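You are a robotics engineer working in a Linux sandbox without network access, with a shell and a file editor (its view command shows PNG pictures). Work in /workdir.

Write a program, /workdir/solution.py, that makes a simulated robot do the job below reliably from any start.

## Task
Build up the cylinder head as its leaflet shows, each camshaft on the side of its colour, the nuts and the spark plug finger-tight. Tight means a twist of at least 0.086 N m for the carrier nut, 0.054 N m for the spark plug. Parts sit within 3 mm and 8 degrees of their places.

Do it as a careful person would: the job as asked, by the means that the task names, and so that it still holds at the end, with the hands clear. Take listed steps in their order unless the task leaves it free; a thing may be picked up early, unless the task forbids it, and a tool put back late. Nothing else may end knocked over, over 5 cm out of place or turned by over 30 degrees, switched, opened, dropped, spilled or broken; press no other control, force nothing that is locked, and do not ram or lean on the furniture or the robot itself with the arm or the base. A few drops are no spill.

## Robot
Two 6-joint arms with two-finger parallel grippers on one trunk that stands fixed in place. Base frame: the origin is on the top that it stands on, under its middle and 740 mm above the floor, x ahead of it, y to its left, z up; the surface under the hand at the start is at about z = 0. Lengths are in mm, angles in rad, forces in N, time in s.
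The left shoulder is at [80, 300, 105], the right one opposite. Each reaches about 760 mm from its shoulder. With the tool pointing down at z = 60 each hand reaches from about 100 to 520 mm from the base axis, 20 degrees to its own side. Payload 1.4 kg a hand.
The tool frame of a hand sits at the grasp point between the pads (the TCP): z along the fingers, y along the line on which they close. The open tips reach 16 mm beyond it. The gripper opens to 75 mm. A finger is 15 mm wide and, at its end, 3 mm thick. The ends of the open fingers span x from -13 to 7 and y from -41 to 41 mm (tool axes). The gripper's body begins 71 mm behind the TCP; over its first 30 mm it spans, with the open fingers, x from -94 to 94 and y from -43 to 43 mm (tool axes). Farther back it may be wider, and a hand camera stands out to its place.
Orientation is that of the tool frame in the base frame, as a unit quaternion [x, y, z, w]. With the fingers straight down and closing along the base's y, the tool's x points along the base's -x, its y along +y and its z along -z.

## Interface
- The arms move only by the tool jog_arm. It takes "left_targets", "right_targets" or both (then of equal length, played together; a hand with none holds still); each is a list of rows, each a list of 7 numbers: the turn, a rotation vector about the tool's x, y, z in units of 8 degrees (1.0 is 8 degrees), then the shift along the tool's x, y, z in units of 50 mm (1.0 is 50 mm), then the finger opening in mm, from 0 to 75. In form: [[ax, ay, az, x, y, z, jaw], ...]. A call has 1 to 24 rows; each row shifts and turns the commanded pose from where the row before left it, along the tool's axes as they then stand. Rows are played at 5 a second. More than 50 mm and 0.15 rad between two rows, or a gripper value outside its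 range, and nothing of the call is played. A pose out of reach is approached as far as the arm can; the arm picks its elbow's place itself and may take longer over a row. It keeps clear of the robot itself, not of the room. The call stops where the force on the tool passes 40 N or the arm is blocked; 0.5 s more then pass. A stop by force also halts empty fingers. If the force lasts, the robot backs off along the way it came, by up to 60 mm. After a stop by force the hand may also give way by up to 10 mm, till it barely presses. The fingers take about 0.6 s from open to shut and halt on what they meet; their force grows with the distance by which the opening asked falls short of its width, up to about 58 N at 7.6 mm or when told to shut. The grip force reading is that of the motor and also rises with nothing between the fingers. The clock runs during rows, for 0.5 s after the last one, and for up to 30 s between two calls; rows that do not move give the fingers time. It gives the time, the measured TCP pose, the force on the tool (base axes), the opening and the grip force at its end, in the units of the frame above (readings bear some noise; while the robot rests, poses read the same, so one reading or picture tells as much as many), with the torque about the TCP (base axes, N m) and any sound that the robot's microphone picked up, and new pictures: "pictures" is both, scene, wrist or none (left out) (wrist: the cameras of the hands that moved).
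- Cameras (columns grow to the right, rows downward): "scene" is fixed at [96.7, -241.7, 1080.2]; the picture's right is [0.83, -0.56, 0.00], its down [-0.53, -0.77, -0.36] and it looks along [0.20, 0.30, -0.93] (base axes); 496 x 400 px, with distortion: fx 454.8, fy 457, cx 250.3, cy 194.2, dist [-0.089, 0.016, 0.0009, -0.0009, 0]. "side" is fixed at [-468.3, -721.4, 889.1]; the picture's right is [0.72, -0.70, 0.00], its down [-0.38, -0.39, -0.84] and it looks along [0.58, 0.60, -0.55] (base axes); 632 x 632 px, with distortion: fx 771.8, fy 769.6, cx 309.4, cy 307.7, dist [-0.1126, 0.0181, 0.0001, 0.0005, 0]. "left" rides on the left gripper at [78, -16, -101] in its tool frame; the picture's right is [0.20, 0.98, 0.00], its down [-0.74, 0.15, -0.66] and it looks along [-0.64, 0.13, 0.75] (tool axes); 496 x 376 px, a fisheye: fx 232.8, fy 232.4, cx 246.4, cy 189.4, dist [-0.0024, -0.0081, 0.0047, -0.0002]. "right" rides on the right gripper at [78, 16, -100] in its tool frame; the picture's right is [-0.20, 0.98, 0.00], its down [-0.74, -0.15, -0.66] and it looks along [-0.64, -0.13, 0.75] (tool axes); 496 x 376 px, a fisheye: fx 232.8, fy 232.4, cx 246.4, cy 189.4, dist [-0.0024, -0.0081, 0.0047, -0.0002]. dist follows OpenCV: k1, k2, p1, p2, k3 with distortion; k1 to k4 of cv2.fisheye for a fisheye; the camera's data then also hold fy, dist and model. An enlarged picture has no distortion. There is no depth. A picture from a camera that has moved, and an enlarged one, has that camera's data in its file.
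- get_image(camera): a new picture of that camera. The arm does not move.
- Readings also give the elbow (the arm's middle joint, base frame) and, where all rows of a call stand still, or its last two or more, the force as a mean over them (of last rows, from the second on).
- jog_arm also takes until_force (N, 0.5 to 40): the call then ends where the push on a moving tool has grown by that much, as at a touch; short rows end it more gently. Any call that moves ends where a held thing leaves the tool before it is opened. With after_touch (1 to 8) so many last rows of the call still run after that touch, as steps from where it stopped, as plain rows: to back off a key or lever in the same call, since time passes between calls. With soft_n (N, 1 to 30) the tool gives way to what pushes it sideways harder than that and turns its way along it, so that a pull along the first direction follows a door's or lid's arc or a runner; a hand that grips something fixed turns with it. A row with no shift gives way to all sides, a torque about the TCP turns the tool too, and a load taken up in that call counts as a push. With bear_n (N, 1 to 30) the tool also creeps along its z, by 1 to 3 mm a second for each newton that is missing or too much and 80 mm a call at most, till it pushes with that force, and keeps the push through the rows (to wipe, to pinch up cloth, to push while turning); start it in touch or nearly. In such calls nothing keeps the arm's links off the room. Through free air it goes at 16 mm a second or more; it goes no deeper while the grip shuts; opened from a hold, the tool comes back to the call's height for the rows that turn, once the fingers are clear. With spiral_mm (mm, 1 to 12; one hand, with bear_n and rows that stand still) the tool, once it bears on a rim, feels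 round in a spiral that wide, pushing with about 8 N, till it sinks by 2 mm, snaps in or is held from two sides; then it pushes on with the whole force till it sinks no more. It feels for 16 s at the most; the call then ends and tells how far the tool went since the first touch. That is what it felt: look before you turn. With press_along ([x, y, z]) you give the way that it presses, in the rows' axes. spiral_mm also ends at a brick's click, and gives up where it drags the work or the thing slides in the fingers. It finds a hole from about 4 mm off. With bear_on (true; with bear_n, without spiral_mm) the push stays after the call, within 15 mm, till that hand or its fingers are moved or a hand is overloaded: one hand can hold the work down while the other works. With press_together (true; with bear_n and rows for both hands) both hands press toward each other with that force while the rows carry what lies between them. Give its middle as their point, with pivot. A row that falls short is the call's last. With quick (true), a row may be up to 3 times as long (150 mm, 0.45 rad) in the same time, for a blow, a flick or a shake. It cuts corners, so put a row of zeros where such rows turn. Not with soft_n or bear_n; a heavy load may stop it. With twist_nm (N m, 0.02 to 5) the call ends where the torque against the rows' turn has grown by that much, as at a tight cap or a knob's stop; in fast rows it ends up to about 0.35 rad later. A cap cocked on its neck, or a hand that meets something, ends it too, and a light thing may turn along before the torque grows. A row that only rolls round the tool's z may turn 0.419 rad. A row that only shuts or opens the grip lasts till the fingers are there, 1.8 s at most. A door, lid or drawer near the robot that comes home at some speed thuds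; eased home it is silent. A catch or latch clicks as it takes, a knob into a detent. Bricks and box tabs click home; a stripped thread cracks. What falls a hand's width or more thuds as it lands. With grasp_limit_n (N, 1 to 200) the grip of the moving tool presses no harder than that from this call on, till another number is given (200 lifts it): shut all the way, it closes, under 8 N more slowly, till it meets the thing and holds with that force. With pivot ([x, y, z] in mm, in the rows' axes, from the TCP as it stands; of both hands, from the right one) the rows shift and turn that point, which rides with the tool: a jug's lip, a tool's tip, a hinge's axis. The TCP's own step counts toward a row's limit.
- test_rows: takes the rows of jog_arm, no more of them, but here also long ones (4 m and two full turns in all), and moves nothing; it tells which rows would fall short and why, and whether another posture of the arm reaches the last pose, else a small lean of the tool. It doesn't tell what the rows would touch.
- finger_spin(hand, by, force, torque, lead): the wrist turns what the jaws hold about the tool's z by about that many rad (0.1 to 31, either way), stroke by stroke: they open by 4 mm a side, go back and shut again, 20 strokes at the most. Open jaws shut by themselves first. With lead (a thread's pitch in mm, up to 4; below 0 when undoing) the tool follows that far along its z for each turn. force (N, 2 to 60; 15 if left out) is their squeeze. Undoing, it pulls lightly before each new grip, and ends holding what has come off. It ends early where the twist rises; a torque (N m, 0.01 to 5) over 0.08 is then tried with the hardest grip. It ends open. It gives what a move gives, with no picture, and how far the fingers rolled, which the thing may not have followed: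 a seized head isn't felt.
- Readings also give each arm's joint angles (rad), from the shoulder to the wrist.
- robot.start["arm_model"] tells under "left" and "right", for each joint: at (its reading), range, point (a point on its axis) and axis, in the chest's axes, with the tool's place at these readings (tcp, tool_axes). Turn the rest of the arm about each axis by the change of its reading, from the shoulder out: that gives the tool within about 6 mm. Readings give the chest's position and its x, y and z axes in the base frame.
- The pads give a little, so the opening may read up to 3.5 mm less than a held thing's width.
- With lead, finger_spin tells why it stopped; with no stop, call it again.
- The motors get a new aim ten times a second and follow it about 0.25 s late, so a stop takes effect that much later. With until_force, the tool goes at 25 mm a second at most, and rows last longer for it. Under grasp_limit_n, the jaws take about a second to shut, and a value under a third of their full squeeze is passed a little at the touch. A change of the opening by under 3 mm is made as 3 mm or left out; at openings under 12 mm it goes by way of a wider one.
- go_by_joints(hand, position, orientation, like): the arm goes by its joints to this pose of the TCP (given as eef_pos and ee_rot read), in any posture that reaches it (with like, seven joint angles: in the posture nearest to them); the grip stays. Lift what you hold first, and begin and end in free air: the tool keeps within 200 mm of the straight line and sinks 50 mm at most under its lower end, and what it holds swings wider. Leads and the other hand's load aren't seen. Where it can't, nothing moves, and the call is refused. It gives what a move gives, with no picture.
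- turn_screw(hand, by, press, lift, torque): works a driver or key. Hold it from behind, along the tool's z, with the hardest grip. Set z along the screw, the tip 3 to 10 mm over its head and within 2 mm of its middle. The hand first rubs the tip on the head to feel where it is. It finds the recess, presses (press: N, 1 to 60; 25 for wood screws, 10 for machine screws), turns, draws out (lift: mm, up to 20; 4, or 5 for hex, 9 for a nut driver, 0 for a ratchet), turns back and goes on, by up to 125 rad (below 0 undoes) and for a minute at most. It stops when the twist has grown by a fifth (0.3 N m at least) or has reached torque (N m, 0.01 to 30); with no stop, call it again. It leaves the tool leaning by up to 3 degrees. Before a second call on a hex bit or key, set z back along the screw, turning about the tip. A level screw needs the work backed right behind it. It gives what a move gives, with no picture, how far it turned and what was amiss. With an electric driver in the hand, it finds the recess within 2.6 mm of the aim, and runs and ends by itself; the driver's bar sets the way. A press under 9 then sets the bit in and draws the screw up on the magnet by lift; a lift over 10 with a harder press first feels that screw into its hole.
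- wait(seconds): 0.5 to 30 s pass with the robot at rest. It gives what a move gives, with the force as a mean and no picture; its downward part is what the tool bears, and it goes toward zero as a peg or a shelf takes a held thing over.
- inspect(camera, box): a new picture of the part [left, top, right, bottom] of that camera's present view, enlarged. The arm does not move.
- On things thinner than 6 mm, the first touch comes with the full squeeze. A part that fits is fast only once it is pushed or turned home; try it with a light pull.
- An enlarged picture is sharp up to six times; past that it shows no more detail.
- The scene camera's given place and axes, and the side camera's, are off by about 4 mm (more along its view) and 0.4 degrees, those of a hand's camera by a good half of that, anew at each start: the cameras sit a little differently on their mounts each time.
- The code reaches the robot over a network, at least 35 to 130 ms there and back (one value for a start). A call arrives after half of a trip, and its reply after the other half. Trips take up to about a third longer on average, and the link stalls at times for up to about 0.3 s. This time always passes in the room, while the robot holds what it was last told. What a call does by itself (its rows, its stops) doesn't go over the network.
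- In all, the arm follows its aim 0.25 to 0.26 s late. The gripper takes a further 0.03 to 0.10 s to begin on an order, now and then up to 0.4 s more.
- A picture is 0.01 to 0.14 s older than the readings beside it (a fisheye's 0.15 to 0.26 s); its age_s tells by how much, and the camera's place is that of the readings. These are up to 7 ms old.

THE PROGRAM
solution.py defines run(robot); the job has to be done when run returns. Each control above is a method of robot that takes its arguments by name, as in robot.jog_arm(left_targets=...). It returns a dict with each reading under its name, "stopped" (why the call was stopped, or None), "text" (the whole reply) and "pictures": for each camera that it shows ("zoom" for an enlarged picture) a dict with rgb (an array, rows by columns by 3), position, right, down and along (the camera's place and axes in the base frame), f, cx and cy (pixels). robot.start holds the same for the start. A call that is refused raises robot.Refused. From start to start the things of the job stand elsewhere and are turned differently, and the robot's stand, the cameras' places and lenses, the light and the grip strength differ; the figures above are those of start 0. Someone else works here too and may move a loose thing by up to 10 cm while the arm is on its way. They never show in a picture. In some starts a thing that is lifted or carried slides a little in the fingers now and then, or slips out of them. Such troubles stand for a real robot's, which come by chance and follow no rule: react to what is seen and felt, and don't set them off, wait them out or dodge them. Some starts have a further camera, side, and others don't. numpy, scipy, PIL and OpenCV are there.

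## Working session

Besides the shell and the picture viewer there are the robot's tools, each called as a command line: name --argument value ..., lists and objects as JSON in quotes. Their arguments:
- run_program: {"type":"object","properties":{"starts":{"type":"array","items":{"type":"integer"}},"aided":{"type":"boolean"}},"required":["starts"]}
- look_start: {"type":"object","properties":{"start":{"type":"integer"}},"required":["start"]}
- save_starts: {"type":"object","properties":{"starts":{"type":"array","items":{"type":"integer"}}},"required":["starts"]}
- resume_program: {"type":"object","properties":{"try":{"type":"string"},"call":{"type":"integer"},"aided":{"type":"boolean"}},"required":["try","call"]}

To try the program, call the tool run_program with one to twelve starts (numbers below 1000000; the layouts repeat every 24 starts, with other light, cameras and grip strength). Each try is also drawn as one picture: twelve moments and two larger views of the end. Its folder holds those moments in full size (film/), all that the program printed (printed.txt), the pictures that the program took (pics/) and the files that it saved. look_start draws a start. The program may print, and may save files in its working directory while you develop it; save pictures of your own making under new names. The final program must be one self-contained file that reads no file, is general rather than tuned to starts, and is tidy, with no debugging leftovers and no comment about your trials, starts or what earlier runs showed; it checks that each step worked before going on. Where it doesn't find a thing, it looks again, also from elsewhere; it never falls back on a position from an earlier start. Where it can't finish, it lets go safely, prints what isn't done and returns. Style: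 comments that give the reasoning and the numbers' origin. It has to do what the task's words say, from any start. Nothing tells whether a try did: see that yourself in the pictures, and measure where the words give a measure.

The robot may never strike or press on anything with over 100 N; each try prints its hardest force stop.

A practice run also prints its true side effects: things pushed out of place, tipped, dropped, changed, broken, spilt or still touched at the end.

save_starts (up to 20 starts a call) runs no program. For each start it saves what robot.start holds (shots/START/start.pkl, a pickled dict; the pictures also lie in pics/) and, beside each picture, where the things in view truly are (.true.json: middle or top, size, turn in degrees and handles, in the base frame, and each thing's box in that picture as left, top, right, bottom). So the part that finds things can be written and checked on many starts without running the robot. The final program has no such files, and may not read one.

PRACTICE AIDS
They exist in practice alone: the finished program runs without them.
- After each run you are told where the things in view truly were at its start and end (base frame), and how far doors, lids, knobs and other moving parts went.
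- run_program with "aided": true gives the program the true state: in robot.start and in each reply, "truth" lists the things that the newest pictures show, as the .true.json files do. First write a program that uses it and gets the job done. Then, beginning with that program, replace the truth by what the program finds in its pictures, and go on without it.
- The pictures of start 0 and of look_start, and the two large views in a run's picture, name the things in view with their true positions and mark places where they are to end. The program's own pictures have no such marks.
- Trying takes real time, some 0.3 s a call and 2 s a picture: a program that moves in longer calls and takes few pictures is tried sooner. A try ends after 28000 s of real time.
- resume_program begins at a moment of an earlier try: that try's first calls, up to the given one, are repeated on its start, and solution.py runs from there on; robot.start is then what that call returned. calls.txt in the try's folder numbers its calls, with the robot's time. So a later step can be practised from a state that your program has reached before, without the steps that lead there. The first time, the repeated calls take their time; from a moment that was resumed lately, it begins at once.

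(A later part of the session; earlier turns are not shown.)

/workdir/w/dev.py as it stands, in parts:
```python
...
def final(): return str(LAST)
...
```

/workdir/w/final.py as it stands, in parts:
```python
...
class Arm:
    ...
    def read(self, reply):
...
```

run_program --starts '[24,25,26,27,28,29,30,31,32,33,34,35]'

```text
start 24: the program ran to its end; ended at 2350 s after 1181 calls; force stops 0; side effects: none; picture: runs/042_start24/film.png
truly, at the start (base frame, mm): blue inlet camshaft middle [490.0, 107.0, 18.0], turned -109.0 degrees; red exhaust camshaft middle [371.0, 313.0, 34.0], turned -95.0 degrees; bucket tappet middle [577.0, 384.0, 11.0], turned 123.0 degrees; bucket tappet middle [173.0, 110.0, 11.0], turned 6.0 degrees; bucket tappet middle [214.0, 401.0, 11.0], turned 178.0 degrees; bucket tappet middle [278.0, 384.0, 11.0], turned -106.0 degrees; dowel pin middle [321.0, -3.0, 12.0], turned -107.0 degrees; cam carrier middle [637.0, -156.0, 9.0], turned -88.0 degrees; dowel pin middle [255.0, -98.0, 12.0], turned -17.0 degrees; cam carrier middle [162.0, -38.0, 9.0], turned -27.0 degrees; carrier nut middle [162.0, -196.0, 6.0], turned -83.0 degrees; carrier nut middle [248.0, 128.0, 6.0], turned -142.0 degrees; carrier nut middle [407.0, -32.0, 6.0], turned -116.0 degrees; carrier nut middle [202.0, 233.0, 6.0], turned 136.0 degrees; spark plug middle [498.0, -82.0, 48.0], turned -101.0 degrees; double sliding gear middle [370.0, -330.0, 29.0], turned -90.0 degrees
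truly, at the end (base frame, mm): blue inlet camshaft middle [402.0, 138.0, 98.0], turned -90.0 degrees; red exhaust camshaft middle [326.0, 138.0, 98.0], turned -90.0 degrees; bucket tappet middle [327.0, 149.0, 73.0], turned 138.0 degrees; bucket tappet middle [403.0, 111.0, 73.0], turned 141.0 degrees; bucket tappet middle [327.0, 111.0, 73.0], turned 178.0 degrees; bucket tappet middle [402.0, 149.0, 73.0], turned 164.0 degrees; dowel pin middle [365.0, 78.0, 99.0], turned -46.0 degrees; cam carrier middle [365.0, 182.0, 107.0], turned 90.0 degrees; dowel pin middle [365.0, 182.0, 99.0], turned 13.0 degrees; cam carrier middle [365.0, 78.0, 107.0], turned 90.0 degrees; carrier nut middle [304.0, 78.0, 122.0], turned 4.0 degrees; carrier nut middle [304.0, 182.0, 122.0], turned -117.0 degrees; carrier nut middle [426.0, 78.0, 122.0], turned -57.0 degrees; carrier nut middle [426.0, 182.0, 122.0], turned 123.0 degrees; spark plug middle [365.0, 130.0, 99.0], turned -31.0 degrees
The head is built up.

start 25: the program ran to its end; ended at 2702 s after 1349 calls; force stops 0; side effects: none; picture: runs/042_start25/film.png
truly, at the start (base frame, mm): blue inlet camshaft middle [439.0, 273.0, 34.0], turned -92.0 degrees; red exhaust camshaft middle [355.0, 276.0, 34.0], turned -92.0 degrees; bucket tappet middle [511.0, 327.0, 11.0], turned 85.0 degrees; bucket tappet middle [388.0, 384.0, 11.0], turned -6.0 degrees; bucket tappet middle [158.0, 44.0, 11.0], turned -123.0 degrees; bucket tappet middle [232.0, 30.0, 11.0], turned 144.0 degrees; dowel pin middle [503.0, -171.0, 12.0], turned -22.0 degrees; cam carrier middle [352.0, -60.0, 9.0], turned -104.0 degrees; dowel pin middle [209.0, 75.0, 12.0], turned -25.0 degrees; cam carrier middle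 [578.0, -214.0, 9.0], turned -100.0 degrees; carrier nut middle [120.0, -155.0, 6.0], turned -93.0 degrees; carrier nut middle [321.0, -202.0, 6.0], turned 37.0 degrees; carrier nut middle [494.0, 11.0, 6.0], turned 157.0 degrees; carrier nut middle [175.0, 250.0, 6.0], turned -19.0 degrees; spark plug middle [484.0, -130.0, 48.0], turned -91.0 degrees; large golden gear middle [377.0, -285.0, 19.0], turned -90.0 degrees
truly, at the end (base frame, mm): blue inlet camshaft middle [403.0, 89.0, 98.0], turned -90.0 degrees; red exhaust camshaft middle [326.0, 89.0, 98.0], turned -90.0 degrees; bucket tappet middle [327.0, 61.0, 73.0], turned 115.0 degrees; bucket tappet middle [327.0, 99.0, 73.0], turned -81.0 degrees; bucket tappet middle [403.0, 99.0, 73.0], turned -138.0 degrees; bucket tappet middle [403.0, 61.0, 73.0], turned -79.0 degrees; cam carrier middle [365.0, 29.0, 107.0], turned -90.0 degrees; dowel pin middle [365.0, 28.0, 99.0], turned 66.0 degrees; cam carrier middle [365.0, 133.0, 107.0], turned 90.0 degrees; carrier nut middle [304.0, 28.0, 122.0], turned -5.0 degrees; carrier nut middle [426.0, 132.0, 122.0], turned 124.0 degrees; carrier nut middle [426.0, 28.0, 122.0], turned -127.0 degrees; carrier nut middle [304.0, 132.0, 122.0], turned -56.0 degrees; spark plug middle [365.0, 80.0, 99.0], turned -16.0 degrees
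The head is built up.

start 26: the program ran to its end; ended at 2252 s after 1151 calls; force stops 0; side effects: none; picture: runs/042_start26/film.png
truly, at the start (base frame, mm): blue inlet camshaft middle [353.0, 529.0, 34.0], turned -92.0 degrees; red exhaust camshaft middle [269.0, 532.0, 34.0], turned -92.0 degrees; bucket tappet middle [446.0, 319.0, 11.0], turned 4.0 degrees; bucket tappet middle [199.0, 478.0, 11.0], turned -165.0 degrees; bucket tappet middle [158.0, 535.0, 11.0], turned -59.0 degrees; bucket tappet middle [435.0, 543.0, 11.0], turned -24.0 degrees; dowel pin middle [333.0, 407.0, 22.0], turned -141.0 degrees; cam carrier middle [161.0, 372.0, 9.0], turned 173.0 degrees; dowel pin middle [442.0, 205.0, 12.0], turned -92.0 degrees; cam carrier middle [328.0, 233.0, 9.0], turned -90.0 degrees; carrier nut middle [189.0, 236.0, 6.0], turned -136.0 degrees; carrier nut middle [311.0, 95.0, 6.0], turned 51.0 degrees; carrier nut middle [269.0, 156.0, 6.0], turned -64.0 degrees; carrier nut middle [184.0, 95.0, 6.0], turned -34.0 degrees; spark plug middle [402.0, 88.0, 48.0], turned -111.0 degrees; gearbox mainshaft middle [315.0, -250.0, 104.0], turned -90.0 degrees
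truly, at the end (base frame, mm): blue inlet camshaft middle [354.0, 339.0, 98.0], turned -90.0 degrees; red exhaust camshaft middle [276.0, 339.0, 98.0], turned -90.0 degrees; bucket tappet middle [353.0, 311.0, 73.0], turned 80.0 degrees; bucket tappet middle [353.0, 349.0, 73.0], turned 45.0 degrees; bucket tappet middle [277.0, 311.0, 73.0], turned -165.0 degrees; bucket tappet middle [277.0, 349.0, 73.0], turned -9.0 degrees; dowel pin middle [315.0, 278.0, 99.0], turned -156.0 degrees; cam carrier middle [315.0, 382.0, 107.0], turned 90.0 degrees; dowel pin middle [315.0, 382.0, 99.0], turned -77.0 degrees; cam carrier middle [315.0, 279.0, 107.0], turned -90.0 degrees; carrier nut middle [254.0, 382.0, 122.0], turned -25.0 degrees; carrier nut middle [376.0, 382.0, 122.0], turned 49.0 degrees; carrier nut middle [376.0, 278.0, 122.0], turned 79.0 degrees; carrier nut middle [254.0, 278.0, 122.0], turned 33.0 degrees; spark plug middle [315.0, 330.0, 99.0], turned -15.0 degrees; end cover middle [245.0, -610.0, 14.0], turned -90.0 degrees
The head is built up.

start 27: the program ran to its end; ended at 2734 s after 1292 calls; force stops 0; side effects: none; picture: runs/042_start27/film.png
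truly, at the start (base frame, mm): blue inlet camshaft middle [503.0, 256.0, 34.0], turned -93.0 degrees; red exhaust camshaft middle [420.0, 260.0, 34.0], turned -93.0 degrees; bucket tappet middle [203.0, 308.0, 11.0], turned -31.0 degrees; bucket tappet middle [163.0, 31.0, 11.0], turned -132.0 degrees; bucket tappet middle [124.0, 155.0, 11.0], turned 88.0 degrees; bucket tappet middle [245.0, 180.0, 11.0], turned 91.0 degrees; dowel pin middle [354.0, -58.0, 12.0], turned -30.0 degrees; cam carrier middle [241.0, 29.0, 9.0], turned 25.0 degrees; dowel pin middle [379.0, -183.0, 12.0], turned 134.0 degrees; cam carrier middle [352.0, -124.0, 9.0], turned 72.0 degrees; carrier nut middle [218.0, -120.0, 6.0], turned 82.0 degrees; carrier nut middle [409.0, -41.0, 6.0], turned 83.0 degrees; carrier nut middle [117.0, -109.0, 6.0], turned 81.0 degrees; carrier nut middle [248.0, -170.0, 6.0], turned 20.0 degrees; spark plug middle [477.0, -133.0, 48.0], turned -110.0 degrees; large golden gear middle [377.0, -285.0, 19.0], turned -90.0 degrees
truly, at the end (base frame, mm): blue inlet camshaft middle [403.0, 89.0, 98.0], turned -90.0 degrees; red exhaust camshaft middle [328.0, 88.0, 98.0], turned -90.0 degrees; bucket tappet middle [327.0, 100.0, 73.0], turned -121.0 degrees; bucket tappet middle [403.0, 99.0, 73.0], turned -147.0 degrees; bucket tappet middle [327.0, 61.0, 73.0], turned 148.0 degrees; bucket tappet middle [403.0, 61.0, 73.0], turned 106.0 degrees; dowel pin middle [365.0, 28.0, 99.0], turned -1.0 degrees; cam carrier middle [365.0, 28.0, 107.0], turned 90.0 degrees; dowel pin middle [365.0, 132.0, 99.0], turned 135.0 degrees; cam carrier middle [365.0, 132.0, 107.0], turned 90.0 degrees; carrier nut middle [304.0, 132.0, 122.0], turned 114.0 degrees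; carrier nut middle [426.0, 28.0, 122.0], turned 64.0 degrees; carrier nut middle [304.0, 28.0, 122.0], turned 169.0 degrees; carrier nut middle [426.0, 132.0, 122.0], turned 64.0 degrees; spark plug middle [365.0, 80.0, 99.0], turned -30.0 degrees
The head is built up.

start 28: the program ran to its end; ended at 2566 s after 1222 calls; force stops 0; side effects: none; picture: runs/042_start28/film.png
truly, at the start (base frame, mm): blue inlet camshaft middle [510.0, 280.0, 34.0], turned -90.0 degrees; red exhaust camshaft middle [189.0, 2.0, 18.0], turned -176.0 degrees; bucket tappet middle [239.0, 286.0, 11.0], turned -106.0 degrees; bucket tappet middle [122.0, 140.0, 11.0], turned -95.0 degrees; bucket tappet middle [241.0, 195.0, 11.0], turned 108.0 degrees; bucket tappet middle [162.0, 277.0, 11.0], turned -129.0 degrees; dowel pin middle [372.0, -184.0, 12.0], turned 7.0 degrees; cam carrier middle [291.0, -101.0, 9.0], turned -125.0 degrees; dowel pin middle [520.0, 157.0, 12.0], turned -54.0 degrees; cam carrier middle [500.0, 18.0, 9.0], turned -18.0 degrees; carrier nut middle [537.0, -213.0, 6.0], turned 51.0 degrees; carrier nut middle [532.0, -126.0, 6.0], turned 19.0 degrees; carrier nut middle [345.0, 194.0, 6.0], turned -3.0 degrees; carrier nut middle [188.0, -115.0, 6.0], turned 138.0 degrees; spark plug middle [459.0, -168.0, 48.0], turned -94.0 degrees; large golden gear middle [377.0, -285.0, 19.0], turned -90.0 degrees
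truly, at the end (base frame, mm): blue inlet camshaft middle [402.0, 88.0, 98.0], turned -90.0 degrees; red exhaust camshaft middle [326.0, 89.0, 98.0], turned -90.0 degrees; bucket tappet middle [403.0, 99.0, 73.0], turned 163.0 degrees; bucket tappet middle [327.0, 61.0, 73.0], turned 10.0 degrees; bucket tappet middle [403.0, 61.0, 73.0], turned 153.0 degrees; bucket tappet middle [327.0, 99.0, 73.0], turned 156.0 degrees; cam carrier middle [365.0, 132.0, 107.0], turned -90.0 degrees; dowel pin middle [365.0, 28.0, 99.0], turned -24.0 degrees; cam carrier middle [365.0, 28.0, 107.0], turned 90.0 degrees; carrier nut middle [304.0, 28.0, 122.0], turned 140.0 degrees; carrier nut middle [426.0, 28.0, 122.0], turned 64.0 degrees; carrier nut middle [304.0, 132.0, 122.0], turned 140.0 degrees; carrier nut middle [426.0, 132.0, 122.0], turned -125.0 degrees; spark plug middle [365.0, 80.0, 99.0], turned -16.0 degrees
The head is built up.

start 29: the program ran to its end; ended at 2412 s after 1144 calls; force stops 0; side effects: none; picture: runs/042_start29/film.png
truly, at the start (base frame, mm): blue inlet camshaft middle [400.0, 419.0, 34.0], turned -91.0 degrees; red exhaust camshaft middle [180.0, 300.0, 18.0], turned -97.0 degrees; bucket tappet middle [213.0, 415.0, 11.0], turned -138.0 degrees; bucket tappet middle [476.0, 492.0, 11.0], turned 79.0 degrees; bucket tappet middle [453.0, 163.0, 11.0], turned -118.0 degrees; bucket tappet middle [242.0, 472.0, 11.0], turned 172.0 degrees; dowel pin middle [470.0, 318.0, 12.0], turned 66.0 degrees; cam carrier middle [215.0, 77.0, 9.0], turned -85.0 degrees; dowel pin middle [151.0, 203.0, 12.0], turned 153.0 degrees; cam carrier middle [46.0, 130.0, 9.0], turned 55.0 degrees; carrier nut middle [458.0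, 94.0, 6.0], turned 88.0 degrees; carrier nut middle [394.0, 87.0, 6.0], turned 30.0 degrees; carrier nut middle [178.0, 159.0, 6.0], turned -13.0 degrees; carrier nut middle [340.0, 47.0, 6.0], turned 35.0 degrees; spark plug middle [459.0, -29.0, 48.0], turned -97.0 degrees; bronze bush middle [405.0, -238.0, 20.0], turned -90.0 degrees
truly, at the end (base frame, mm): blue inlet camshaft middle [352.0, 237.0, 98.0], turned -90.0 degrees; red exhaust camshaft middle [276.0, 238.0, 98.0], turned -90.0 degrees; bucket tappet middle [353.0, 249.0, 73.0], turned 101.0 degrees; bucket tappet middle [277.0, 249.0, 73.0], turned 33.0 degrees; bucket tappet middle [353.0, 211.0, 73.0], turned -43.0 degrees; bucket tappet middle [277.0, 211.0, 73.0], turned 82.0 degrees; dowel pin middle [315.0, 282.0, 99.0], turned 50.0 degrees; cam carrier middle [315.0, 179.0, 107.0], turned -90.0 degrees; dowel pin middle [315.0, 178.0, 99.0], turned -118.0 degrees; cam carrier middle [315.0, 282.0, 107.0], turned 90.0 degrees; carrier nut middle [376.0, 282.0, 122.0], turned -161.0 degrees; carrier nut middle [376.0, 178.0, 122.0], turned 9.0 degrees; carrier nut middle [254.0, 282.0, 122.0], turned 79.0 degrees; carrier nut middle [254.0, 178.0, 122.0], turned 80.0 degrees; spark plug middle [315.0, 230.0, 99.0], turned -18.0 degrees
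The head is built up.

start 30: the program ran to its end; ended at 2691 s after 1317 calls; force stops 0; side effects: none; picture: runs/042_start30/film.png
truly, at the start (base frame, mm): blue inlet camshaft middle [433.0, 279.0, 34.0], turned -91.0 degrees; red exhaust camshaft middle [235.0, 288.0, 18.0], turned 104.0 degrees; bucket tappet middle [502.0, 213.0, 11.0], turned 17.0 degrees; bucket tappet middle [499.0, 155.0, 11.0], turned 86.0 degrees; bucket tappet middle [289.0, 336.0, 11.0], turned -21.0 degrees; bucket tappet middle [287.0, 237.0, 11.0], turned 110.0 degrees; dowel pin middle [252.0, -210.0, 12.0], turned 133.0 degrees; cam carrier middle [192.0, 114.0, 9.0], turned -121.0 degrees; dowel pin middle [342.0, -134.0, 12.0], turned -127.0 degrees; cam carrier middle [279.0, -94.0, 9.0], turned 11.0 degrees; carrier nut middle [347.0, -41.0, 6.0], turned 18.0 degrees; carrier nut middle [136.0, -95.0, 6.0], turned 103.0 degrees; carrier nut middle [495.0, 45.0, 6.0], turned 97.0 degrees; carrier nut middle [453.0, -64.0, 6.0], turned -127.0 degrees; spark plug middle [513.0, -126.0, 48.0], turned -87.0 degrees; large golden gear middle [377.0, -285.0, 19.0], turned -90.0 degrees
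truly, at the end (base frame, mm): blue inlet camshaft middle [402.0, 88.0, 98.0], turned -90.0 degrees; red exhaust camshaft middle [327.0, 89.0, 98.0], turned -90.0 degrees; bucket tappet middle [403.0, 99.0, 73.0], turned -42.0 degrees; bucket tappet middle [403.0, 61.0, 73.0], turned 87.0 degrees; bucket tappet middle [327.0, 99.0, 73.0], turned -66.0 degrees; bucket tappet middle [327.0, 61.0, 73.0], turned 155.0 degrees; cam carrier middle [365.0, 132.0, 107.0], turned -90.0 degrees; dowel pin middle [365.0, 28.0, 99.0], turned -97.0 degrees; cam carrier middle [365.0, 28.0, 107.0], turned 90.0 degrees; carrier nut middle [304.0, 132.0, 122.0], turned 54.0 degrees; carrier nut middle [304.0, 28.0, 122.0], turned -176.0 degrees; carrier nut middle [426.0, 28.0, 122.0], turned -176.0 degrees; carrier nut middle [426.0, 132.0, 122.0], turned -116.0 degrees; spark plug middle [365.0, 80.0, 99.0], turned -31.0 degrees
The head is built up.

start 31: the program ran to its end; ended at 2620 s after 1329 calls; force stops 0; side effects: none; picture: runs/042_start31/film.png
truly, at the start (base frame, mm): blue inlet camshaft middle [493.0, 71.0, 18.0], turned 104.0 degrees; red exhaust camshaft middle [398.0, 259.0, 34.0], turned -89.0 degrees; bucket tappet middle [231.0, 222.0, 11.0], turned -71.0 degrees; bucket tappet middle [251.0, 356.0, 11.0], turned -137.0 degrees; bucket tappet middle [315.0, 214.0, 11.0], turned -86.0 degrees; bucket tappet middle [282.0, 268.0, 11.0], turned -176.0 degrees; dowel pin middle [560.0, -204.0, 12.0], turned -165.0 degrees; cam carrier middle [158.0, 45.0, 9.0], turned -8.0 degrees; dowel pin middle [253.0, -185.0, 12.0], turned 96.0 degrees; cam carrier middle [353.0, -119.0, 9.0], turned -67.0 degrees; carrier nut middle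 [374.0, -33.0, 6.0], turned -54.0 degrees; carrier nut middle [515.0, -48.0, 6.0], turned 28.0 degrees; carrier nut middle [533.0, 89.0, 6.0], turned -1.0 degrees; carrier nut middle [154.0, -62.0, 6.0], turned -132.0 degrees; spark plug middle [473.0, -172.0, 48.0], turned -83.0 degrees; large golden gear middle [377.0, -285.0, 19.0], turned -90.0 degrees
truly, at the end (base frame, mm): blue inlet camshaft middle [402.0, 88.0, 98.0], turned -90.0 degrees; red exhaust camshaft middle [328.0, 89.0, 98.0], turned -90.0 degrees; bucket tappet middle [327.0, 61.0, 73.0], turned -11.0 degrees; bucket tappet middle [327.0, 99.0, 73.0], turned -167.0 degrees; bucket tappet middle [403.0, 61.0, 73.0], turned -11.0 degrees; bucket tappet middle [403.0, 99.0, 73.0], turned 94.0 degrees; dowel pin middle [365.0, 132.0, 99.0], turned -151.0 degrees; cam carrier middle [365.0, 132.0, 107.0], turned 90.0 degrees; dowel pin middle [365.0, 28.0, 99.0], turned 126.0 degrees; cam carrier middle [365.0, 27.0, 107.0], turned -90.0 degrees; carrier nut middle [426.0, 28.0, 122.0], turned -42.0 degrees; carrier nut middle [426.0, 132.0, 122.0], turned 124.0 degrees; carrier nut middle [304.0, 132.0, 122.0], turned 64.0 degrees; carrier nut middle [304.0, 28.0, 122.0], turned -56.0 degrees; spark plug middle [365.0, 80.0, 99.0], turned -33.0 degrees
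The head is built up.

start 32: the program ran to its end; ended at 2572 s after 1334 calls; force stops 0; side effects: none; picture: runs/042_start32/film.png
truly, at the start (base frame, mm): blue inlet camshaft middle [408.0, 583.0, 34.0], turned -91.0 degrees; red exhaust camshaft middle [142.0, 580.0, 18.0], turned -123.0 degrees; bucket tappet middle [129.0, 415.0, 11.0], turned -154.0 degrees; bucket tappet middle [532.0, 572.0, 11.0], turned 158.0 degrees; bucket tappet middle [486.0, 642.0, 11.0], turned 162.0 degrees; bucket tappet middle [248.0, 385.0, 11.0], turned 170.0 degrees; dowel pin middle [267.0, 134.0, 12.0], turned 27.0 degrees; cam carrier middle [384.0, 229.0, 9.0], turned 112.0 degrees; dowel pin middle [414.0, 477.0, 12.0], turned 97.0 degrees; cam carrier middle [161.0, 182.0, 9.0], turned 156.0 degrees; carrier nut middle [568.0, 97.0, 6.0], turned 92.0 degrees; carrier nut middle [536.0, 148.0, 6.0], turned -67.0 degrees; carrier nut middle [423.0, 139.0, 6.0], turned 51.0 degrees; carrier nut middle [243.0, 283.0, 6.0], turned -54.0 degrees; spark plug middle [487.0, 142.0, 48.0], turned -90.0 degrees; gearbox mainshaft middle [365.0, -200.0, 104.0], turned -90.0 degrees
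truly, at the end (base frame, mm): blue inlet camshaft middle [403.0, 388.0, 98.0], turned -90.0 degrees; red exhaust camshaft middle [327.0, 388.0, 98.0], turned -90.0 degrees; bucket tappet middle [327.0, 361.0, 73.0], turned 176.0 degrees; bucket tappet middle [403.0, 399.0, 73.0], turned 82.0 degrees; bucket tappet middle [327.0, 399.0, 73.0], turned -153.0 degrees; bucket tappet middle [403.0, 361.0, 73.0], turned -56.0 degrees; dowel pin middle [365.0, 432.0, 99.0], turned 71.0 degrees; cam carrier middle [365.0, 329.0, 107.0], turned 90.0 degrees; dowel pin middle [365.0, 328.0, 99.0], turned 142.0 degrees; cam carrier middle [366.0, 432.0, 107.0], turned -90.0 degrees; carrier nut middle [304.0, 328.0, 122.0], turned 169.0 degrees; carrier nut middle [426.0, 432.0, 122.0], turned -26.0 degrees; carrier nut middle [304.0, 432.0, 122.0], turned 80.0 degrees; carrier nut middle [426.0, 328.0, 122.0], turned 79.0 degrees; spark plug middle [365.0, 380.0, 99.0], turned 14.0 degrees
The head is built up.

start 33: the program ran to its end; ended at 2435 s after 1210 calls; force stops 0; side effects: none; picture: runs/042_start33/film.png
truly, at the start (base frame, mm): blue inlet camshaft middle [452.0, 285.0, 34.0], turned -90.0 degrees; red exhaust camshaft middle [368.0, 285.0, 34.0], turned -90.0 degrees; bucket tappet middle [313.0, 243.0, 11.0], turned -104.0 degrees; bucket tappet middle [536.0, 183.0, 11.0], turned 98.0 degrees; bucket tappet middle [128.0, 242.0, 11.0], turned 97.0 degrees; bucket tappet middle [515.0, 336.0, 11.0], turned 86.0 degrees; dowel pin middle [236.0, 129.0, 12.0], turned -93.0 degrees; cam carrier middle [318.0, -116.0, 9.0], turned 133.0 degrees; dowel pin middle [515.0, 24.0, 12.0], turned 154.0 degrees; cam carrier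 middle [267.0, 226.0, 9.0], turned 176.0 degrees; carrier nut middle [269.0, -24.0, 6.0], turned 0.0 degrees; carrier nut middle [522.0, -8.0, 6.0], turned 1.0 degrees; carrier nut middle [157.0, 78.0, 6.0], turned 109.0 degrees; carrier nut middle [547.0, -192.0, 6.0], turned 139.0 degrees; spark plug middle [426.0, -123.0, 48.0], turned -101.0 degrees; large golden gear middle [377.0, -285.0, 19.0], turned -90.0 degrees
truly, at the end (base frame, mm): blue inlet camshaft middle [403.0, 88.0, 98.0], turned -90.0 degrees; red exhaust camshaft middle [326.0, 88.0, 98.0], turned -90.0 degrees; bucket tappet middle [403.0, 99.0, 73.0], turned 166.0 degrees; bucket tappet middle [403.0, 61.0, 73.0], turned 68.0 degrees; bucket tappet middle [327.0, 61.0, 73.0], turned 157.0 degrees; bucket tappet middle [327.0, 99.0, 73.0], turned 41.0 degrees; dowel pin middle [365.0, 132.0, 99.0], turned -78.0 degrees; cam carrier middle [365.0, 28.0, 107.0], turned 90.0 degrees; dowel pin middle [365.0, 28.0, 99.0], turned -115.0 degrees; cam carrier middle [365.0, 132.0, 107.0], turned -90.0 degrees; carrier nut middle [426.0, 132.0, 122.0], turned 4.0 degrees; carrier nut middle [426.0, 28.0, 122.0], turned -11.0 degrees; carrier nut middle [304.0, 132.0, 122.0], turned -176.0 degrees; carrier nut middle [304.0, 28.0, 122.0], turned -161.0 degrees; spark plug middle [365.0, 80.0, 99.0], turned -15.0 degrees
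The head is built up.

start 34: the program ran to its end; ended at 3047 s after 1438 calls; force stops 0; side effects: none; picture: runs/042_start34/film.png
truly, at the start (base frame, mm): blue inlet camshaft middle [466.0, 593.0, 34.0], turned -83.0 degrees; red exhaust camshaft middle [238.0, 290.0, 18.0], turned 94.0 degrees; bucket tappet middle [287.0, 535.0, 11.0], turned -47.0 degrees; bucket tappet middle [264.0, 592.0, 11.0], turned -84.0 degrees; bucket tappet middle [218.0, 656.0, 11.0], turned -81.0 degrees; bucket tappet middle [201.0, 451.0, 11.0], turned 170.0 degrees; dowel pin middle [381.0, 155.0, 12.0], turned 125.0 degrees; cam carrier middle [114.0, 456.0, 9.0], turned 34.0 degrees; dowel pin middle [416.0, 127.0, 12.0], turned 113.0 degrees; cam carrier middle [172.0, 169.0, 9.0], turned -7.0 degrees; carrier nut middle [514.0, 382.0, 6.0], turned -135.0 degrees; carrier nut middle [488.0, 459.0, 6.0], turned -153.0 degrees; carrier nut middle [294.0, 163.0, 6.0], turned -38.0 degrees; carrier nut middle [442.0, 180.0, 6.0], turned -39.0 degrees; spark plug middle [490.0, 202.0, 48.0], turned -91.0 degrees; gearbox mainshaft middle [365.0, -200.0, 104.0], turned -90.0 degrees
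truly, at the end (base frame, mm): blue inlet camshaft middle [402.0, 388.0, 98.0], turned -90.0 degrees; red exhaust camshaft middle [326.0, 389.0, 98.0], turned -90.0 degrees; bucket tappet middle [403.0, 360.0, 73.0], turned -2.0 degrees; bucket tappet middle [326.0, 361.0, 73.0], turned 172.0 degrees; bucket tappet middle [327.0, 399.0, 73.0], turned -81.0 degrees; bucket tappet middle [402.0, 399.0, 73.0], turned 49.0 degrees; dowel pin middle [365.0, 328.0, 99.0], turned 156.0 degrees; cam carrier middle [365.0, 432.0, 107.0], turned -90.0 degrees; dowel pin middle [365.0, 432.0, 99.0], turned 143.0 degrees; cam carrier middle [364.0, 328.0, 107.0], turned 90.0 degrees; carrier nut middle [426.0, 328.0, 122.0], turned -131.0 degrees; carrier nut middle [304.0, 432.0, 122.0], turned 155.0 degrees; carrier nut middle [304.0, 328.0, 122.0], turned 50.0 degrees; carrier nut middle [426.0, 432.0, 122.0], turned -11.0 degrees; spark plug middle [365.0, 380.0, 99.0], turned -1.0 degrees
The head is built up.

start 35: the program ran to its end; ended at 2315 s after 1177 calls; force stops 0; side effects: none; picture: runs/042_start35/film.png
truly, at the start (base frame, mm): blue inlet camshaft middle [457.0, 310.0, 34.0], turned -88.0 degrees; red exhaust camshaft middle [373.0, 307.0, 34.0], turned -88.0 degrees; bucket tappet middle [275.0, 223.0, 11.0], turned 75.0 degrees; bucket tappet middle [384.0, -64.0, 11.0], turned 23.0 degrees; bucket tappet middle [157.0, 254.0, 11.0], turned -13.0 degrees; bucket tappet middle [195.0, 0.0, 11.0], turned -1.0 degrees; dowel pin middle [207.0, -81.0, 12.0], turned 60.0 degrees; cam carrier middle [285.0, -121.0, 9.0], turned -96.0 degrees; dowel pin middle [489.0, 71.0, 12.0], turned -125.0 degrees; cam carrier middle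 [152.0, 98.0, 9.0], turned 145.0 degrees; carrier nut middle [253.0, -28.0, 6.0], turned -61.0 degrees; carrier nut middle [511.0, -193.0, 6.0], turned 24.0 degrees; carrier nut middle [375.0, -188.0, 6.0], turned 84.0 degrees; carrier nut middle [391.0, -137.0, 6.0], turned -137.0 degrees; spark plug middle [458.0, -114.0, 48.0], turned -82.0 degrees; camshaft rest middle [415.0, 300.0, 16.0], turned -88.0 degrees
truly, at the end (base frame, mm): blue inlet camshaft middle [402.0, 89.0, 98.0], turned -90.0 degrees; red exhaust camshaft middle [326.0, 89.0, 98.0], turned -90.0 degrees; bucket tappet middle [403.0, 99.0, 73.0], turned -1.0 degrees; bucket tappet middle [403.0, 61.0, 73.0], turned -67.0 degrees; bucket tappet middle [327.0, 99.0, 73.0], turned -133.0 degrees; bucket tappet middle [327.0, 62.0, 73.0], turned 29.0 degrees; dowel pin middle [365.0, 132.0, 99.0], turned 105.0 degrees; cam carrier middle [365.0, 29.0, 107.0], turned -90.0 degrees; dowel pin middle [365.0, 28.0, 99.0], turned -21.0 degrees; cam carrier middle [365.0, 133.0, 107.0], turned -90.0 degrees; carrier nut middle [304.0, 132.0, 122.0], turned 5.0 degrees; carrier nut middle [304.0, 28.0, 122.0], turned 139.0 degrees; carrier nut middle [426.0, 132.0, 122.0], turned 111.0 degrees; carrier nut middle [426.0, 28.0, 122.0], turned -130.0 degrees; spark plug middle [365.0, 80.0, 99.0], turned -12.0 degrees
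The head is built up.
```

```bash
cd /workdir; ls runs/042_start24 runs/042_start24/film | head -40; ls runs/042_start24/pics | wc -l; tail -5 runs/042_start24/calls.txt | cut -c1-400; for i in {24..35}; do echo -n "$i:$(grep -c 'left the tool' runs/042_start$i/calls.txt) "; done; df -h /workdir | tail -1
```

```text
runs/042_start24:
calls.txt
film
film.png
pics
printed.txt
solution.py

runs/042_start24/film:
00_0s.png
01_81s.png
02_140s.png
03_228s.png
04_350s.png
05_546s.png
06_829s.png
07_1023s.png
08_1258s.png
09_1553s.png
10_1918s.png
11_2350s.png
442
1177 2340.0 s inspect
1178 2340.4 s test_rows
1179 2343.2 s jog_arm
1180 2348.6 s jog_arm
1181 2350.0 s jog_arm
24:0 25:0 26:0 27:0 28:0 29:0 30:0 31:0 32:0 33:0 34:0 35:0 /dev/vda        252G   11G   72G  13% /
```

View /workdir/runs/042_start34/film.png

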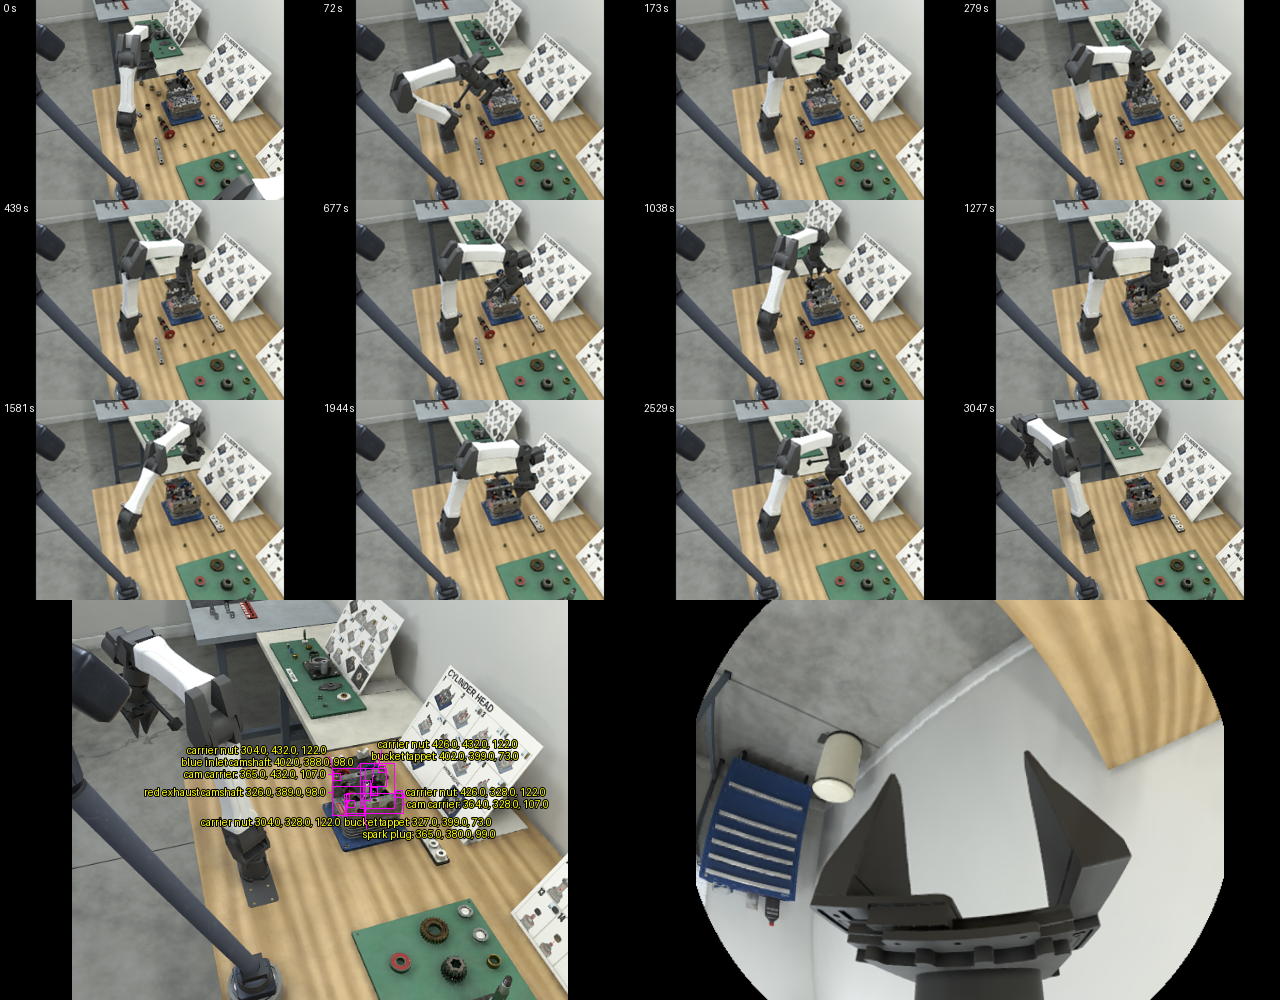

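```bash
cd /workdir; cat src/10_geometry.py src/50_calibrate.py; sed -n 1,93p src/25_models.py; sed -n 115,180p src/25_models.py; awk 'length>120{n++} END{print n" long lines"}' w/final.py; python - <<'EOF'
import ast,re,collections
s=open('/workdir/w/final.py').read();t=ast.parse(s)
names=collections.Counter(re.findall(r'[A-Za-z_]\w*',re.sub(r'#.*','',s)))
d=set()
for n in ast.walk(t):
    if isinstance(n,(ast.FunctionDef,ast.ClassDef)): d.add(n.name)
    if isinstance(n,ast.Name) and isinstance(n.ctx,ast.Store): d.add(n.id)
    if isinstance(n,ast.Attribute) and isinstance(n.ctx,ast.Store): d.add(n.attr)
    if isinstance(n,ast.arg): d.add(n.arg)
print([x for x in d if names[x]==1])
for f in ast.walk(t):
    if isinstance(f,ast.FunctionDef):
        st={n.id for n in ast.walk(f) if isinstance(n,ast.Name) and isinstance(n.ctx,ast.Store)}|{a.arg for a in f.args.args}
        ld={n.id for n in ast.walk(f) if isinstance(n,ast.Name) and isinstance(n.ctx,ast.Load)}
        u=st-ld-{'_','self'}
        if u: print(f.name,u)
EOF
```

```text
# ---------------------------------------------------------------------------
# Geometry. Poses are 4 x 4 matrices, lengths mm, angles rad.
# ---------------------------------------------------------------------------
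DEG = np.pi / 180
EX, EY, EZ = np.eye(3)


def pose(rot=None, pos=(0, 0, 0)):
    T = np.eye(4)
    if rot is not None:
        T[:3, :3] = rot
    T[:3, 3] = pos
    return T


def shift(x=0.0, y=0.0, z=0.0):
    return pose(None, (x, y, z))


def rot_x(a):
    c, s = np.cos(a), np.sin(a)
    return np.array([[1, 0, 0, 0], [0, c, -s, 0], [0, s, c, 0], [0, 0, 0, 1.0]])


def rot_y(a):
    c, s = np.cos(a), np.sin(a)
    return np.array([[c, 0, s, 0], [0, 1, 0, 0], [-s, 0, c, 0], [0, 0, 0, 1.0]])


def rot_z(a):
    c, s = np.cos(a), np.sin(a)
    return np.array([[c, -s, 0, 0], [s, c, 0, 0], [0, 0, 1, 0], [0, 0, 0, 1.0]])


def inv(T):
    return pose(T[:3, :3].T, -T[:3, :3].T @ T[:3, 3])


def apply(T, points):
    return np.asarray(points, float) @ T[:3, :3].T + T[:3, 3]


def from_step(step):
    """Pose of a step given as (shift, rotation vector)."""
    return pose(cv2.Rodrigues(np.array(step[3:], float))[0], step[:3])


def to_step(T):
    return np.r_[T[:3, 3], Rotation.from_matrix(T[:3, :3]).as_rotvec()]


def norm(v):
    return np.linalg.norm(v, axis=-1)


def unit(v):
    v = np.asarray(v, float)
    return v / (norm(v)[..., None] + 1e-12)


def wrap(a, period=2 * np.pi):
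    return (a + period / 2) % period - period / 2


def angle_between(a, b):
    return np.arctan2(norm(np.cross(a, b)), np.dot(a, b))


def turn_onto(a, b):
    """The least turn that takes direction a to direction b."""
    return from_step(np.r_[0, 0, 0, unit(np.cross(a, b)) * angle_between(a, b)])


def heading(T):
    return np.arctan2(T[1, 0], T[0, 0])



# ---------------------------------------------------------------------------
# Calibration. The hand and its camera lie some degrees off the readings, as
# if each joint's zero were off; views of the head tell by how much.
# ---------------------------------------------------------------------------
OFFSET_SPREAD = np.array([8, 10, 10, 20, 40, 60]) * 1e-3
FOOT_SPREAD = np.array([10, 10, 6])               # takes up the fixed camera's error too
HEAD_MIDDLE = (0, 0, 75)


def find_mount(arm):
    """Place the camera in the tool frame by how it sees its own open fingers."""
    view = arm.look(apply(arm.pose, (0, 0, 2)), 58)
    view.screens = []
    # The camera's place is least sure along its view.
    guesses = [shift(*arm.camera[:3, 2] * depth) @ arm.pose for depth in range(-9, 10, 3)]
    support, T, _ = search(view, hand_shape(round(arm.gap)), guesses, 7,
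                           lambda T: doubt(T, [3, 3, 3, 1e-4, 1e-4, 1e-4]), (0, 0, 10), False, 6)[0]
    if support > 0.6:
        arm.mount = inv(T) @ arm.camera
    return support > 0.6


def sight_head(view, tool, head, sightings):
    """The head's support and pose in a view. Each earlier sighting narrows down how far off it may seem."""
    if sightings >= 2:
        return search(view, HEAD, [head], 8, lambda T: doubt(T, [3, 3, 3, 0.015, 0.015, 0.015]), HEAD_MIDDLE, False, 6)[0][:2]
    guesses = [tool @ shift(z=z) @ rot_z(a * DEG) @ inv(tool) @ head for a in range(-9, 10, 3) for z in (-8, 0, 8)]
    best = 0.0, head
    # At first the fixed camera's error and the wrist's together may come to 50 mm.
    for x, y in [(0, 0), *polygon(36, 7)][:1 if sightings else None]:
        best = max(best, search(view, HEAD, [shift(x, y) @ T for T in guesses], 25,
                                lambda T: doubt(T, [8, 8, 8, 0.05, 0.05, 0.05]), HEAD_MIDDLE, False, 6)[0][:2],
                   key=lambda found: found[0])
        if best[0] > 0.7:
            break
    return best


def solve_offsets(arm, sightings, head):
    """Fit an arm's offsets, and its foot's place, to (link angles, head in the camera's frame) pairs."""
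    # A single view is good to about 0.4 mm and 0.1 degree, the joints' play included.
    noise = np.array([0.4, 0.4, 0.4, 0.002, 0.002, 0.002])
    spread = np.r_[OFFSET_SPREAD, FOOT_SPREAD]

    def misses(x):
        return np.concatenate([to_step(inv(forward(links + x[:6], arm.base + x[6:])) @ head
                                       @ inv(arm.mount @ seen)) / noise
                               for links, seen in sightings] + [x / spread])

    x = least_squares(misses, np.r_[arm.offsets, arm.foot - arm.base], x_scale=spread, loss="soft_l1", f_scale=2.0).x
    arm.offsets, arm.foot = x[:6], arm.base + x[6:]
    log("  resid", np.abs(misses(x)[:-9].reshape(-1, 6)).max(axis=0))  # DEV

# ---------------------------------------------------------------------------
# The kit, measured from enlarged pictures. The head's frame lies on the table
# under the spark plug, x toward the INLET label, y toward the sprockets.
# ---------------------------------------------------------------------------
PLATE_HALF, PLATE_TOP, DECK_TOP = 88.0, 10.0, 60.0
VALVE_X, VALVE_Y, GUIDE_TOP, VALVE_TOP = 38.0, 19.0, 75.0, 79.3
BOSS_TOP = 73.0
WALL_Y, WALL_TOP = 52.0, 98.0
STUD_X, STUD_TOP = 61.0, 129.0
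LOBE_BASE, LOBE_NOSE, LOBE_RISE = 13.55, 6.05, 13.9     # two radii, and how far their centres are apart
SIGNS = (-1, 1)


def head_shape():
    s = Shape(3.0)
    s.solids.append(Solid([(a * x, b * y, z) for a in SIGNS for b in SIGNS for z in (0, PLATE_TOP)
                           for x, y in ((PLATE_HALF, 82), (82, PLATE_HALF))]))
    s.box((-73, -62, 0), (73, 62, DECK_TOP))
    s.cylinder(np.eye(4), 12.8, DECK_TOP, BOSS_TOP, (False, True))
    s.arc(shift(z=BOSS_TOP), 5.3)
    saddle = 10.35
    for a in SIGNS:
        s.line((a * PLATE_HALF, -78, 9.4), (a * PLATE_HALF, 78, 9.4))
        s.line((-78, a * PLATE_HALF, 9.4), (78, a * PLATE_HALF, 9.4))
        s.line(*[(a * x, y, DECK_TOP) for x, y in ((59, -25), (59, 25), (71, 25), (71, -25), (59, -25))])
        y0, y1 = a * WALL_Y - 8, a * WALL_Y + 8
        s.arc(shift(0, a * WALL_Y, WALL_TOP), 5.45)
        s.box((-71, y0, DECK_TOP), (71, y1, WALL_TOP - saddle))
        for x0, x1 in ((-71, -VALVE_X - saddle), (saddle - VALVE_X, VALVE_X - saddle), (VALVE_X + saddle, 71)):
            s.box((x0, y0, DECK_TOP), (x1, y1, WALL_TOP))
            s.line(*[(x, y, WALL_TOP) for x, y in ((x0, y0), (x1, y0), (x1, y1), (x0, y1), (x0, y0))])
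        for b in SIGNS:
            s.prism(shift(b * 77, a * 77), 7.5, PLATE_TOP, 16, 6)
            s.cylinder(shift(b * STUD_X, a * WALL_Y), 3.85, WALL_TOP, STUD_TOP, (False, True))
            for y in (y0, y1):
                s.arc(shift(b * VALVE_X, y, WALL_TOP) @ rot_x(np.pi / 2), saddle, np.pi, 2 * np.pi)
            valve = shift(b * VALVE_X, a * VALVE_Y)
            s.cylinder(valve, 17.3, DECK_TOP, GUIDE_TOP, (False, True))
            s.arc(valve @ shift(z=GUIDE_TOP), 13.4)
            s.cylinder(valve, 9.45, VALVE_TOP - 3, VALVE_TOP, (False, True))
    return s


def tappet_shape(spacing):
    """Origin under the open end."""
    s = Shape(spacing)
    s.cylinder(np.eye(4), 13.0, 0, 21.4)
    s.arc(shift(z=22), 12.5)
    return s


def dowel_shape(spacing):
    s = Shape(spacing)
    s.cylinder(np.eye(4), 5.0, 1.0, 22.8)
    for z in (0, 24):
        s.arc(shift(z=z), 3.8)
    s.prism(np.eye(4), 3.7, 0, 24)
    return s


def nut_shape(spacing, chamfers=True):
    """Origin under the flange, two corners of the hexagon on x. Without chamfers, one rim stands for each."""
    s = Shape(spacing)
    s.arc(shift(z=11), 4.85)
    if not chamfers:
        s.cylinder(np.eye(4), 8.1, 0, 1.6)
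        s.extrusion(np.eye(4), polygon(7.4, 6), 1.6, 10.4)
        return s
    for radius, z in ((8.3, 0.3), (8.15, 1.5), (7.7, 2.0), (4.23, 10.4)):
        s.arc(shift(z=z), radius)
    s.prism(np.eye(4), 8.2, 0, 1.5, 16)
    s.extrusion(np.eye(4), polygon(7.5, 6), 2.3, 10.4)
    top = [(x, y, 11) for x, y in polygon(6.8, 6)]
    s.line(*top, top[0])
    return s


def plug_shape(spacing):
    """Origin at the end of the thread. The hexagon may stand any way, so it has no edges here."""
    s = Shape(spacing)
    s.cylinder(np.eye(4), 4.95, 0, 12.2, (True, False))
    s.cylinder(np.eye(4), 7.5, 12.2, 21.7, (True, False))
    s.prism(np.eye(4), 9.1, 21.7, 30.5)
    s.prism(np.eye(4), 5.3, 30.5, 65)
    s.cylinder(np.eye(4), 5.3, 35, 61, (False, False))
    for z in (39.75, 41.65):                     # the green ring
        s.arc(shift(z=z), 5.42)
    s.cylinder(np.eye(4), 3.0, 65.6, 72.6, (True, False))
    s.arc(shift(z=73), 2.6)
    return s


def camshaft_shape(spacing, any_roll=False):
    """Origin midway between the journals, y toward the sprocket, z toward the lobes' noses.

    With any_roll it has only those edges that stay as it rolls about its axis.
    """
    s = Shape(spacing)
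    axis = rot_x(-np.pi / 2) @ rot_z(-np.pi / 2)
    for radius, y0, y1 in ((8.1, -63.3, 70.3), (9.8, -60.7, -42.7), (8.4, -5.6, 5.9),
                           (12.35, 40.8, 42.5), (9.85, 43.4, 60.8), (12.35, 61.9, 63.6)):
        s.cylinder(axis, radius, y0, y1)
    base, nose, rise = LOBE_BASE, LOBE_NOSE, LOBE_RISE
    flank = np.arccos((base - nose) / rise)
    lobe = [(base * np.cos(a), base * np.sin(a)) for a in np.linspace(flank, 2 * np.pi - flank, 14)]
    lobe += [(rise + nose * np.cos(a), nose * np.sin(a)) for a in np.linspace(-flank, flank, 7)]
    for y in (-VALVE_Y, VALVE_Y):
        s.cylinder(axis, base, y - 6, y + 6.3, (any_roll, any_roll))
        if not any_roll:
            s.extrusion(axis, lobe, y - 6, y + 6.3, uprights=False)
    s.prism(axis, 7.5, 75.4, 80.4)
    if any_roll:
        s.cylinder(axis, 24.0, 70.3, 75.4)
        return s
    s.prism(axis, 25.5, 70.3, 75.4, 26)
    for y in (70.3, 75.4):
        for a, b in polygon(14.8, 4, np.pi / 4):
            s.arc(axis @ shift(a, b, y), 3.9)
        for tooth, side in itertools.product(range(26), SIGNS):
            s.line(*apply(axis @ rot_z(np.pi / 2 + tooth * np.pi / 13), [(22.4, side * 1.9, y), (25.9, side * 0.5, y)]))
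    bolt = apply(axis, [(a, b, 80.4) for a, b in polygon(6.9, 6, np.pi / 2)])
    s.line(*bolt, bolt[0])
    return s


def rectangle(half_x, half_y):
    return [(-half_x, -half_y), (half_x, -half_y), (half_x, half_y), (-half_x, half_y)]


def rack_shape(spacing):
    """The camshafts' rest: a plate with four V-blocks."""
    s = Shape(spacing)
    s.extrusion(np.eye(4), rectangle(66, 66), 0, 6, uprights=False)
    for a, b, c in itertools.product(SIGNS, repeat=3):
        s.extrusion(shift(a * 42, b * 52) @ rot_x(np.pi / 2),
                    [(0, 6), (c * 17, 6), (c * 17, 31), (c * 11, 31), (0, 19.5)], -6, 6)
    return s


def stand_shape(spacing):
    """The spark plug's stand: two plates with three bosses."""
    s = Shape(spacing)
    s.extrusion(np.eye(4), rectangle(56, 19), 0, 6, uprights=False)
    s.extrusion(np.eye(4), rectangle(52, 15), 6, 11, uprights=False)
    for x in (-38, 0, 38):
        s.cylinder(shift(x), 11.6, 11, 23, (False, True))
        s.arc(shift(x, 0, 23), 5.4)
    return s


# The fingers are flat blades. Each row is a height (tool z), how far the blade reaches back
# there (tool x) and its thickness; the front edge stays at x = 6.6.
TIP_Z, BLADE_FRONT = 15.5, 6.6
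TIPS = np.array([0, 0, TIP_Z])
BLADE = ((TIP_Z, -6.5, 2.4), (-10, -28.5, 6.9), (-31, -52, 15.5), (-46, -82, 22), (-62, -94, 23))


@lru_cache(maxsize=None)
8 long lines
['EX', 'heading', 'EY', 'run']
spot_leaflet {'support'}
```

```bash
cd /workdir; grep -nE "information|fit\(|search\(|start=" src/*.py | cut -c1-175; awk 'length>120{print FILENAME":"FNR": "$0}' src/*.py | grep -v '# DEV$'
```

```text
src/20_shape.py:65:    def arc(self, T, radius, start=0.0, end=2 * np.pi):
src/30_view.py:160:def fit(views, shape, T, covariance, reaches, start=None):
src/30_view.py:164:    in mm over which edges are sought, round by round. Gives the pose and its information matrix
src/30_view.py:169:    information = np.zeros((6, 6))
src/30_view.py:192:            information = slopes.T @ (slopes * w[:, None])
src/30_view.py:193:            step = np.linalg.solve(information + prior, slopes.T @ (w * misses) - prior @ off)
src/30_view.py:195:    return now, information
src/30_view.py:198:def search(view, shape, guesses, reach, covariance, anchor=(0, 0, 0), level=True, keep=4, fine=True):
src/30_view.py:199:    """Find a shape within reach (mm) of one of some poses: (support, pose, information), best first.
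src/30_view.py:216:        T, information = fit([view], shape, T, covariance(T), reaches)
src/30_view.py:217:        results.append((view.support(shape, T)[0], T, information))
src/40_arm.py:233:    def line(self, goal, step=12.0, start=None):
src/50_calibrate.py:18:    support, T, _ = search(view, hand_shape(round(arm.gap)), guesses, 7,
src/50_calibrate.py:28:        return search(view, HEAD, [head], 8, lambda T: doubt(T, [3, 3, 3, 0.015, 0.015, 0.015]), HEAD_MIDDLE, False, 6)[0][:2]
src/50_calibrate.py:33:        best = max(best, search(view, HEAD, [shift(x, y) @ T for T in guesses], 25,
src/60_survey.py:123:        support, head, _ = search(view, HEAD, guesses, 70, lambda T: doubt(T, [15, 15, 0.1, 0.002, 0.002, 0.06]),
src/60_survey.py:137:    support, T, _ = search(view, leaflet_shape(200), guesses, 70,
src/60_survey.py:212:        T, _ = fit([view], kind.outline, T, lying_doubt(T, kind, 4, *loose, 0.15),
src/75_closeup.py:20:    fits = [fit([view], shape, poses[k], covariance(poses[k]), reaches)[0] for k in tops[np.argsort(-scores[tops])[:count]]]
src/75_closeup.py:50:            return search(view, kind.shape, guesses, reach, covariance, kind.middle, keep=keep)[0][:2]
src/75_closeup.py:51:        axes = search(view, CAMSHAFT_ANY_ROLL, guesses, reach, covariance, kind.middle, keep=keep)[:keep // 4]
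src/75_closeup.py:72:            P, _ = fit([view], kind.shape, P, covariance(P), (2, 1.5, 1, 0.6, 0.4, 0.3))
src/75_closeup.py:100:    other = search(view, kind.shape, tipped, 9, covariance(2, 0.06), kind.middle, False, 6)[0]
src/80_job.py:209:            support, seen, _ = search(view, shape, [head], 6, lambda T: doubt(T, [3, 3, 3, 0.01, 0.01, 0.01], shift(*point)),
src/80_job.py:212:            seen, _ = fit([view], shape, head, doubt(head, [1, 1, 1, 0.003, 0.003, 0.003], arm.pose),
src/50_calibrate.py:28:         return search(view, HEAD, [head], 8, lambda T: doubt(T, [3, 3, 3, 0.015, 0.015, 0.015]), HEAD_MIDDLE, False, 6)[0][:2]
src/55_kinds.py:110: CAMSHAFT = Kind("camshaft", 2, camshaft_shape(2.0), camshaft_shape(4.0, any_roll=True), 0.32, (0, 9, 0), camshaft_grasps(),
src/65_world.py:106:                     found += sweep(view, kind, guesses, self.bench, kind.long and any(p.kind is kind for p in self.lost))
src/70_plan.py:213:                     tipped = [shift(z=10) @ P @ rolled(side * (90 * topples - 90 + TOPPLE)) for P in places for side in SIGNS]
src/70_plan.py:247:                 choices += [(cost + cheapest(self.onward(arm, grasp))[0], site, arm, grasp) for cost, arm, grasp in takes]
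src/75_closeup.py:20:     fits = [fit([view], shape, poses[k], covariance(poses[k]), reaches)[0] for k in tops[np.argsort(-scores[tops])[:count]]]
src/75_closeup.py:98:     support, T = best_of(view, kind.shape, slid, covariance(0.6, 0.015), (1.5, 1.0)[:2 * kind.long] + (0.8, 0.6, 0.4, 0.3), 4)
src/80_job.py:209:             support, seen, _ = search(view, shape, [head], 6, lambda T: doubt(T, [3, 3, 3, 0.01, 0.01, 0.01], shift(*point)),
```

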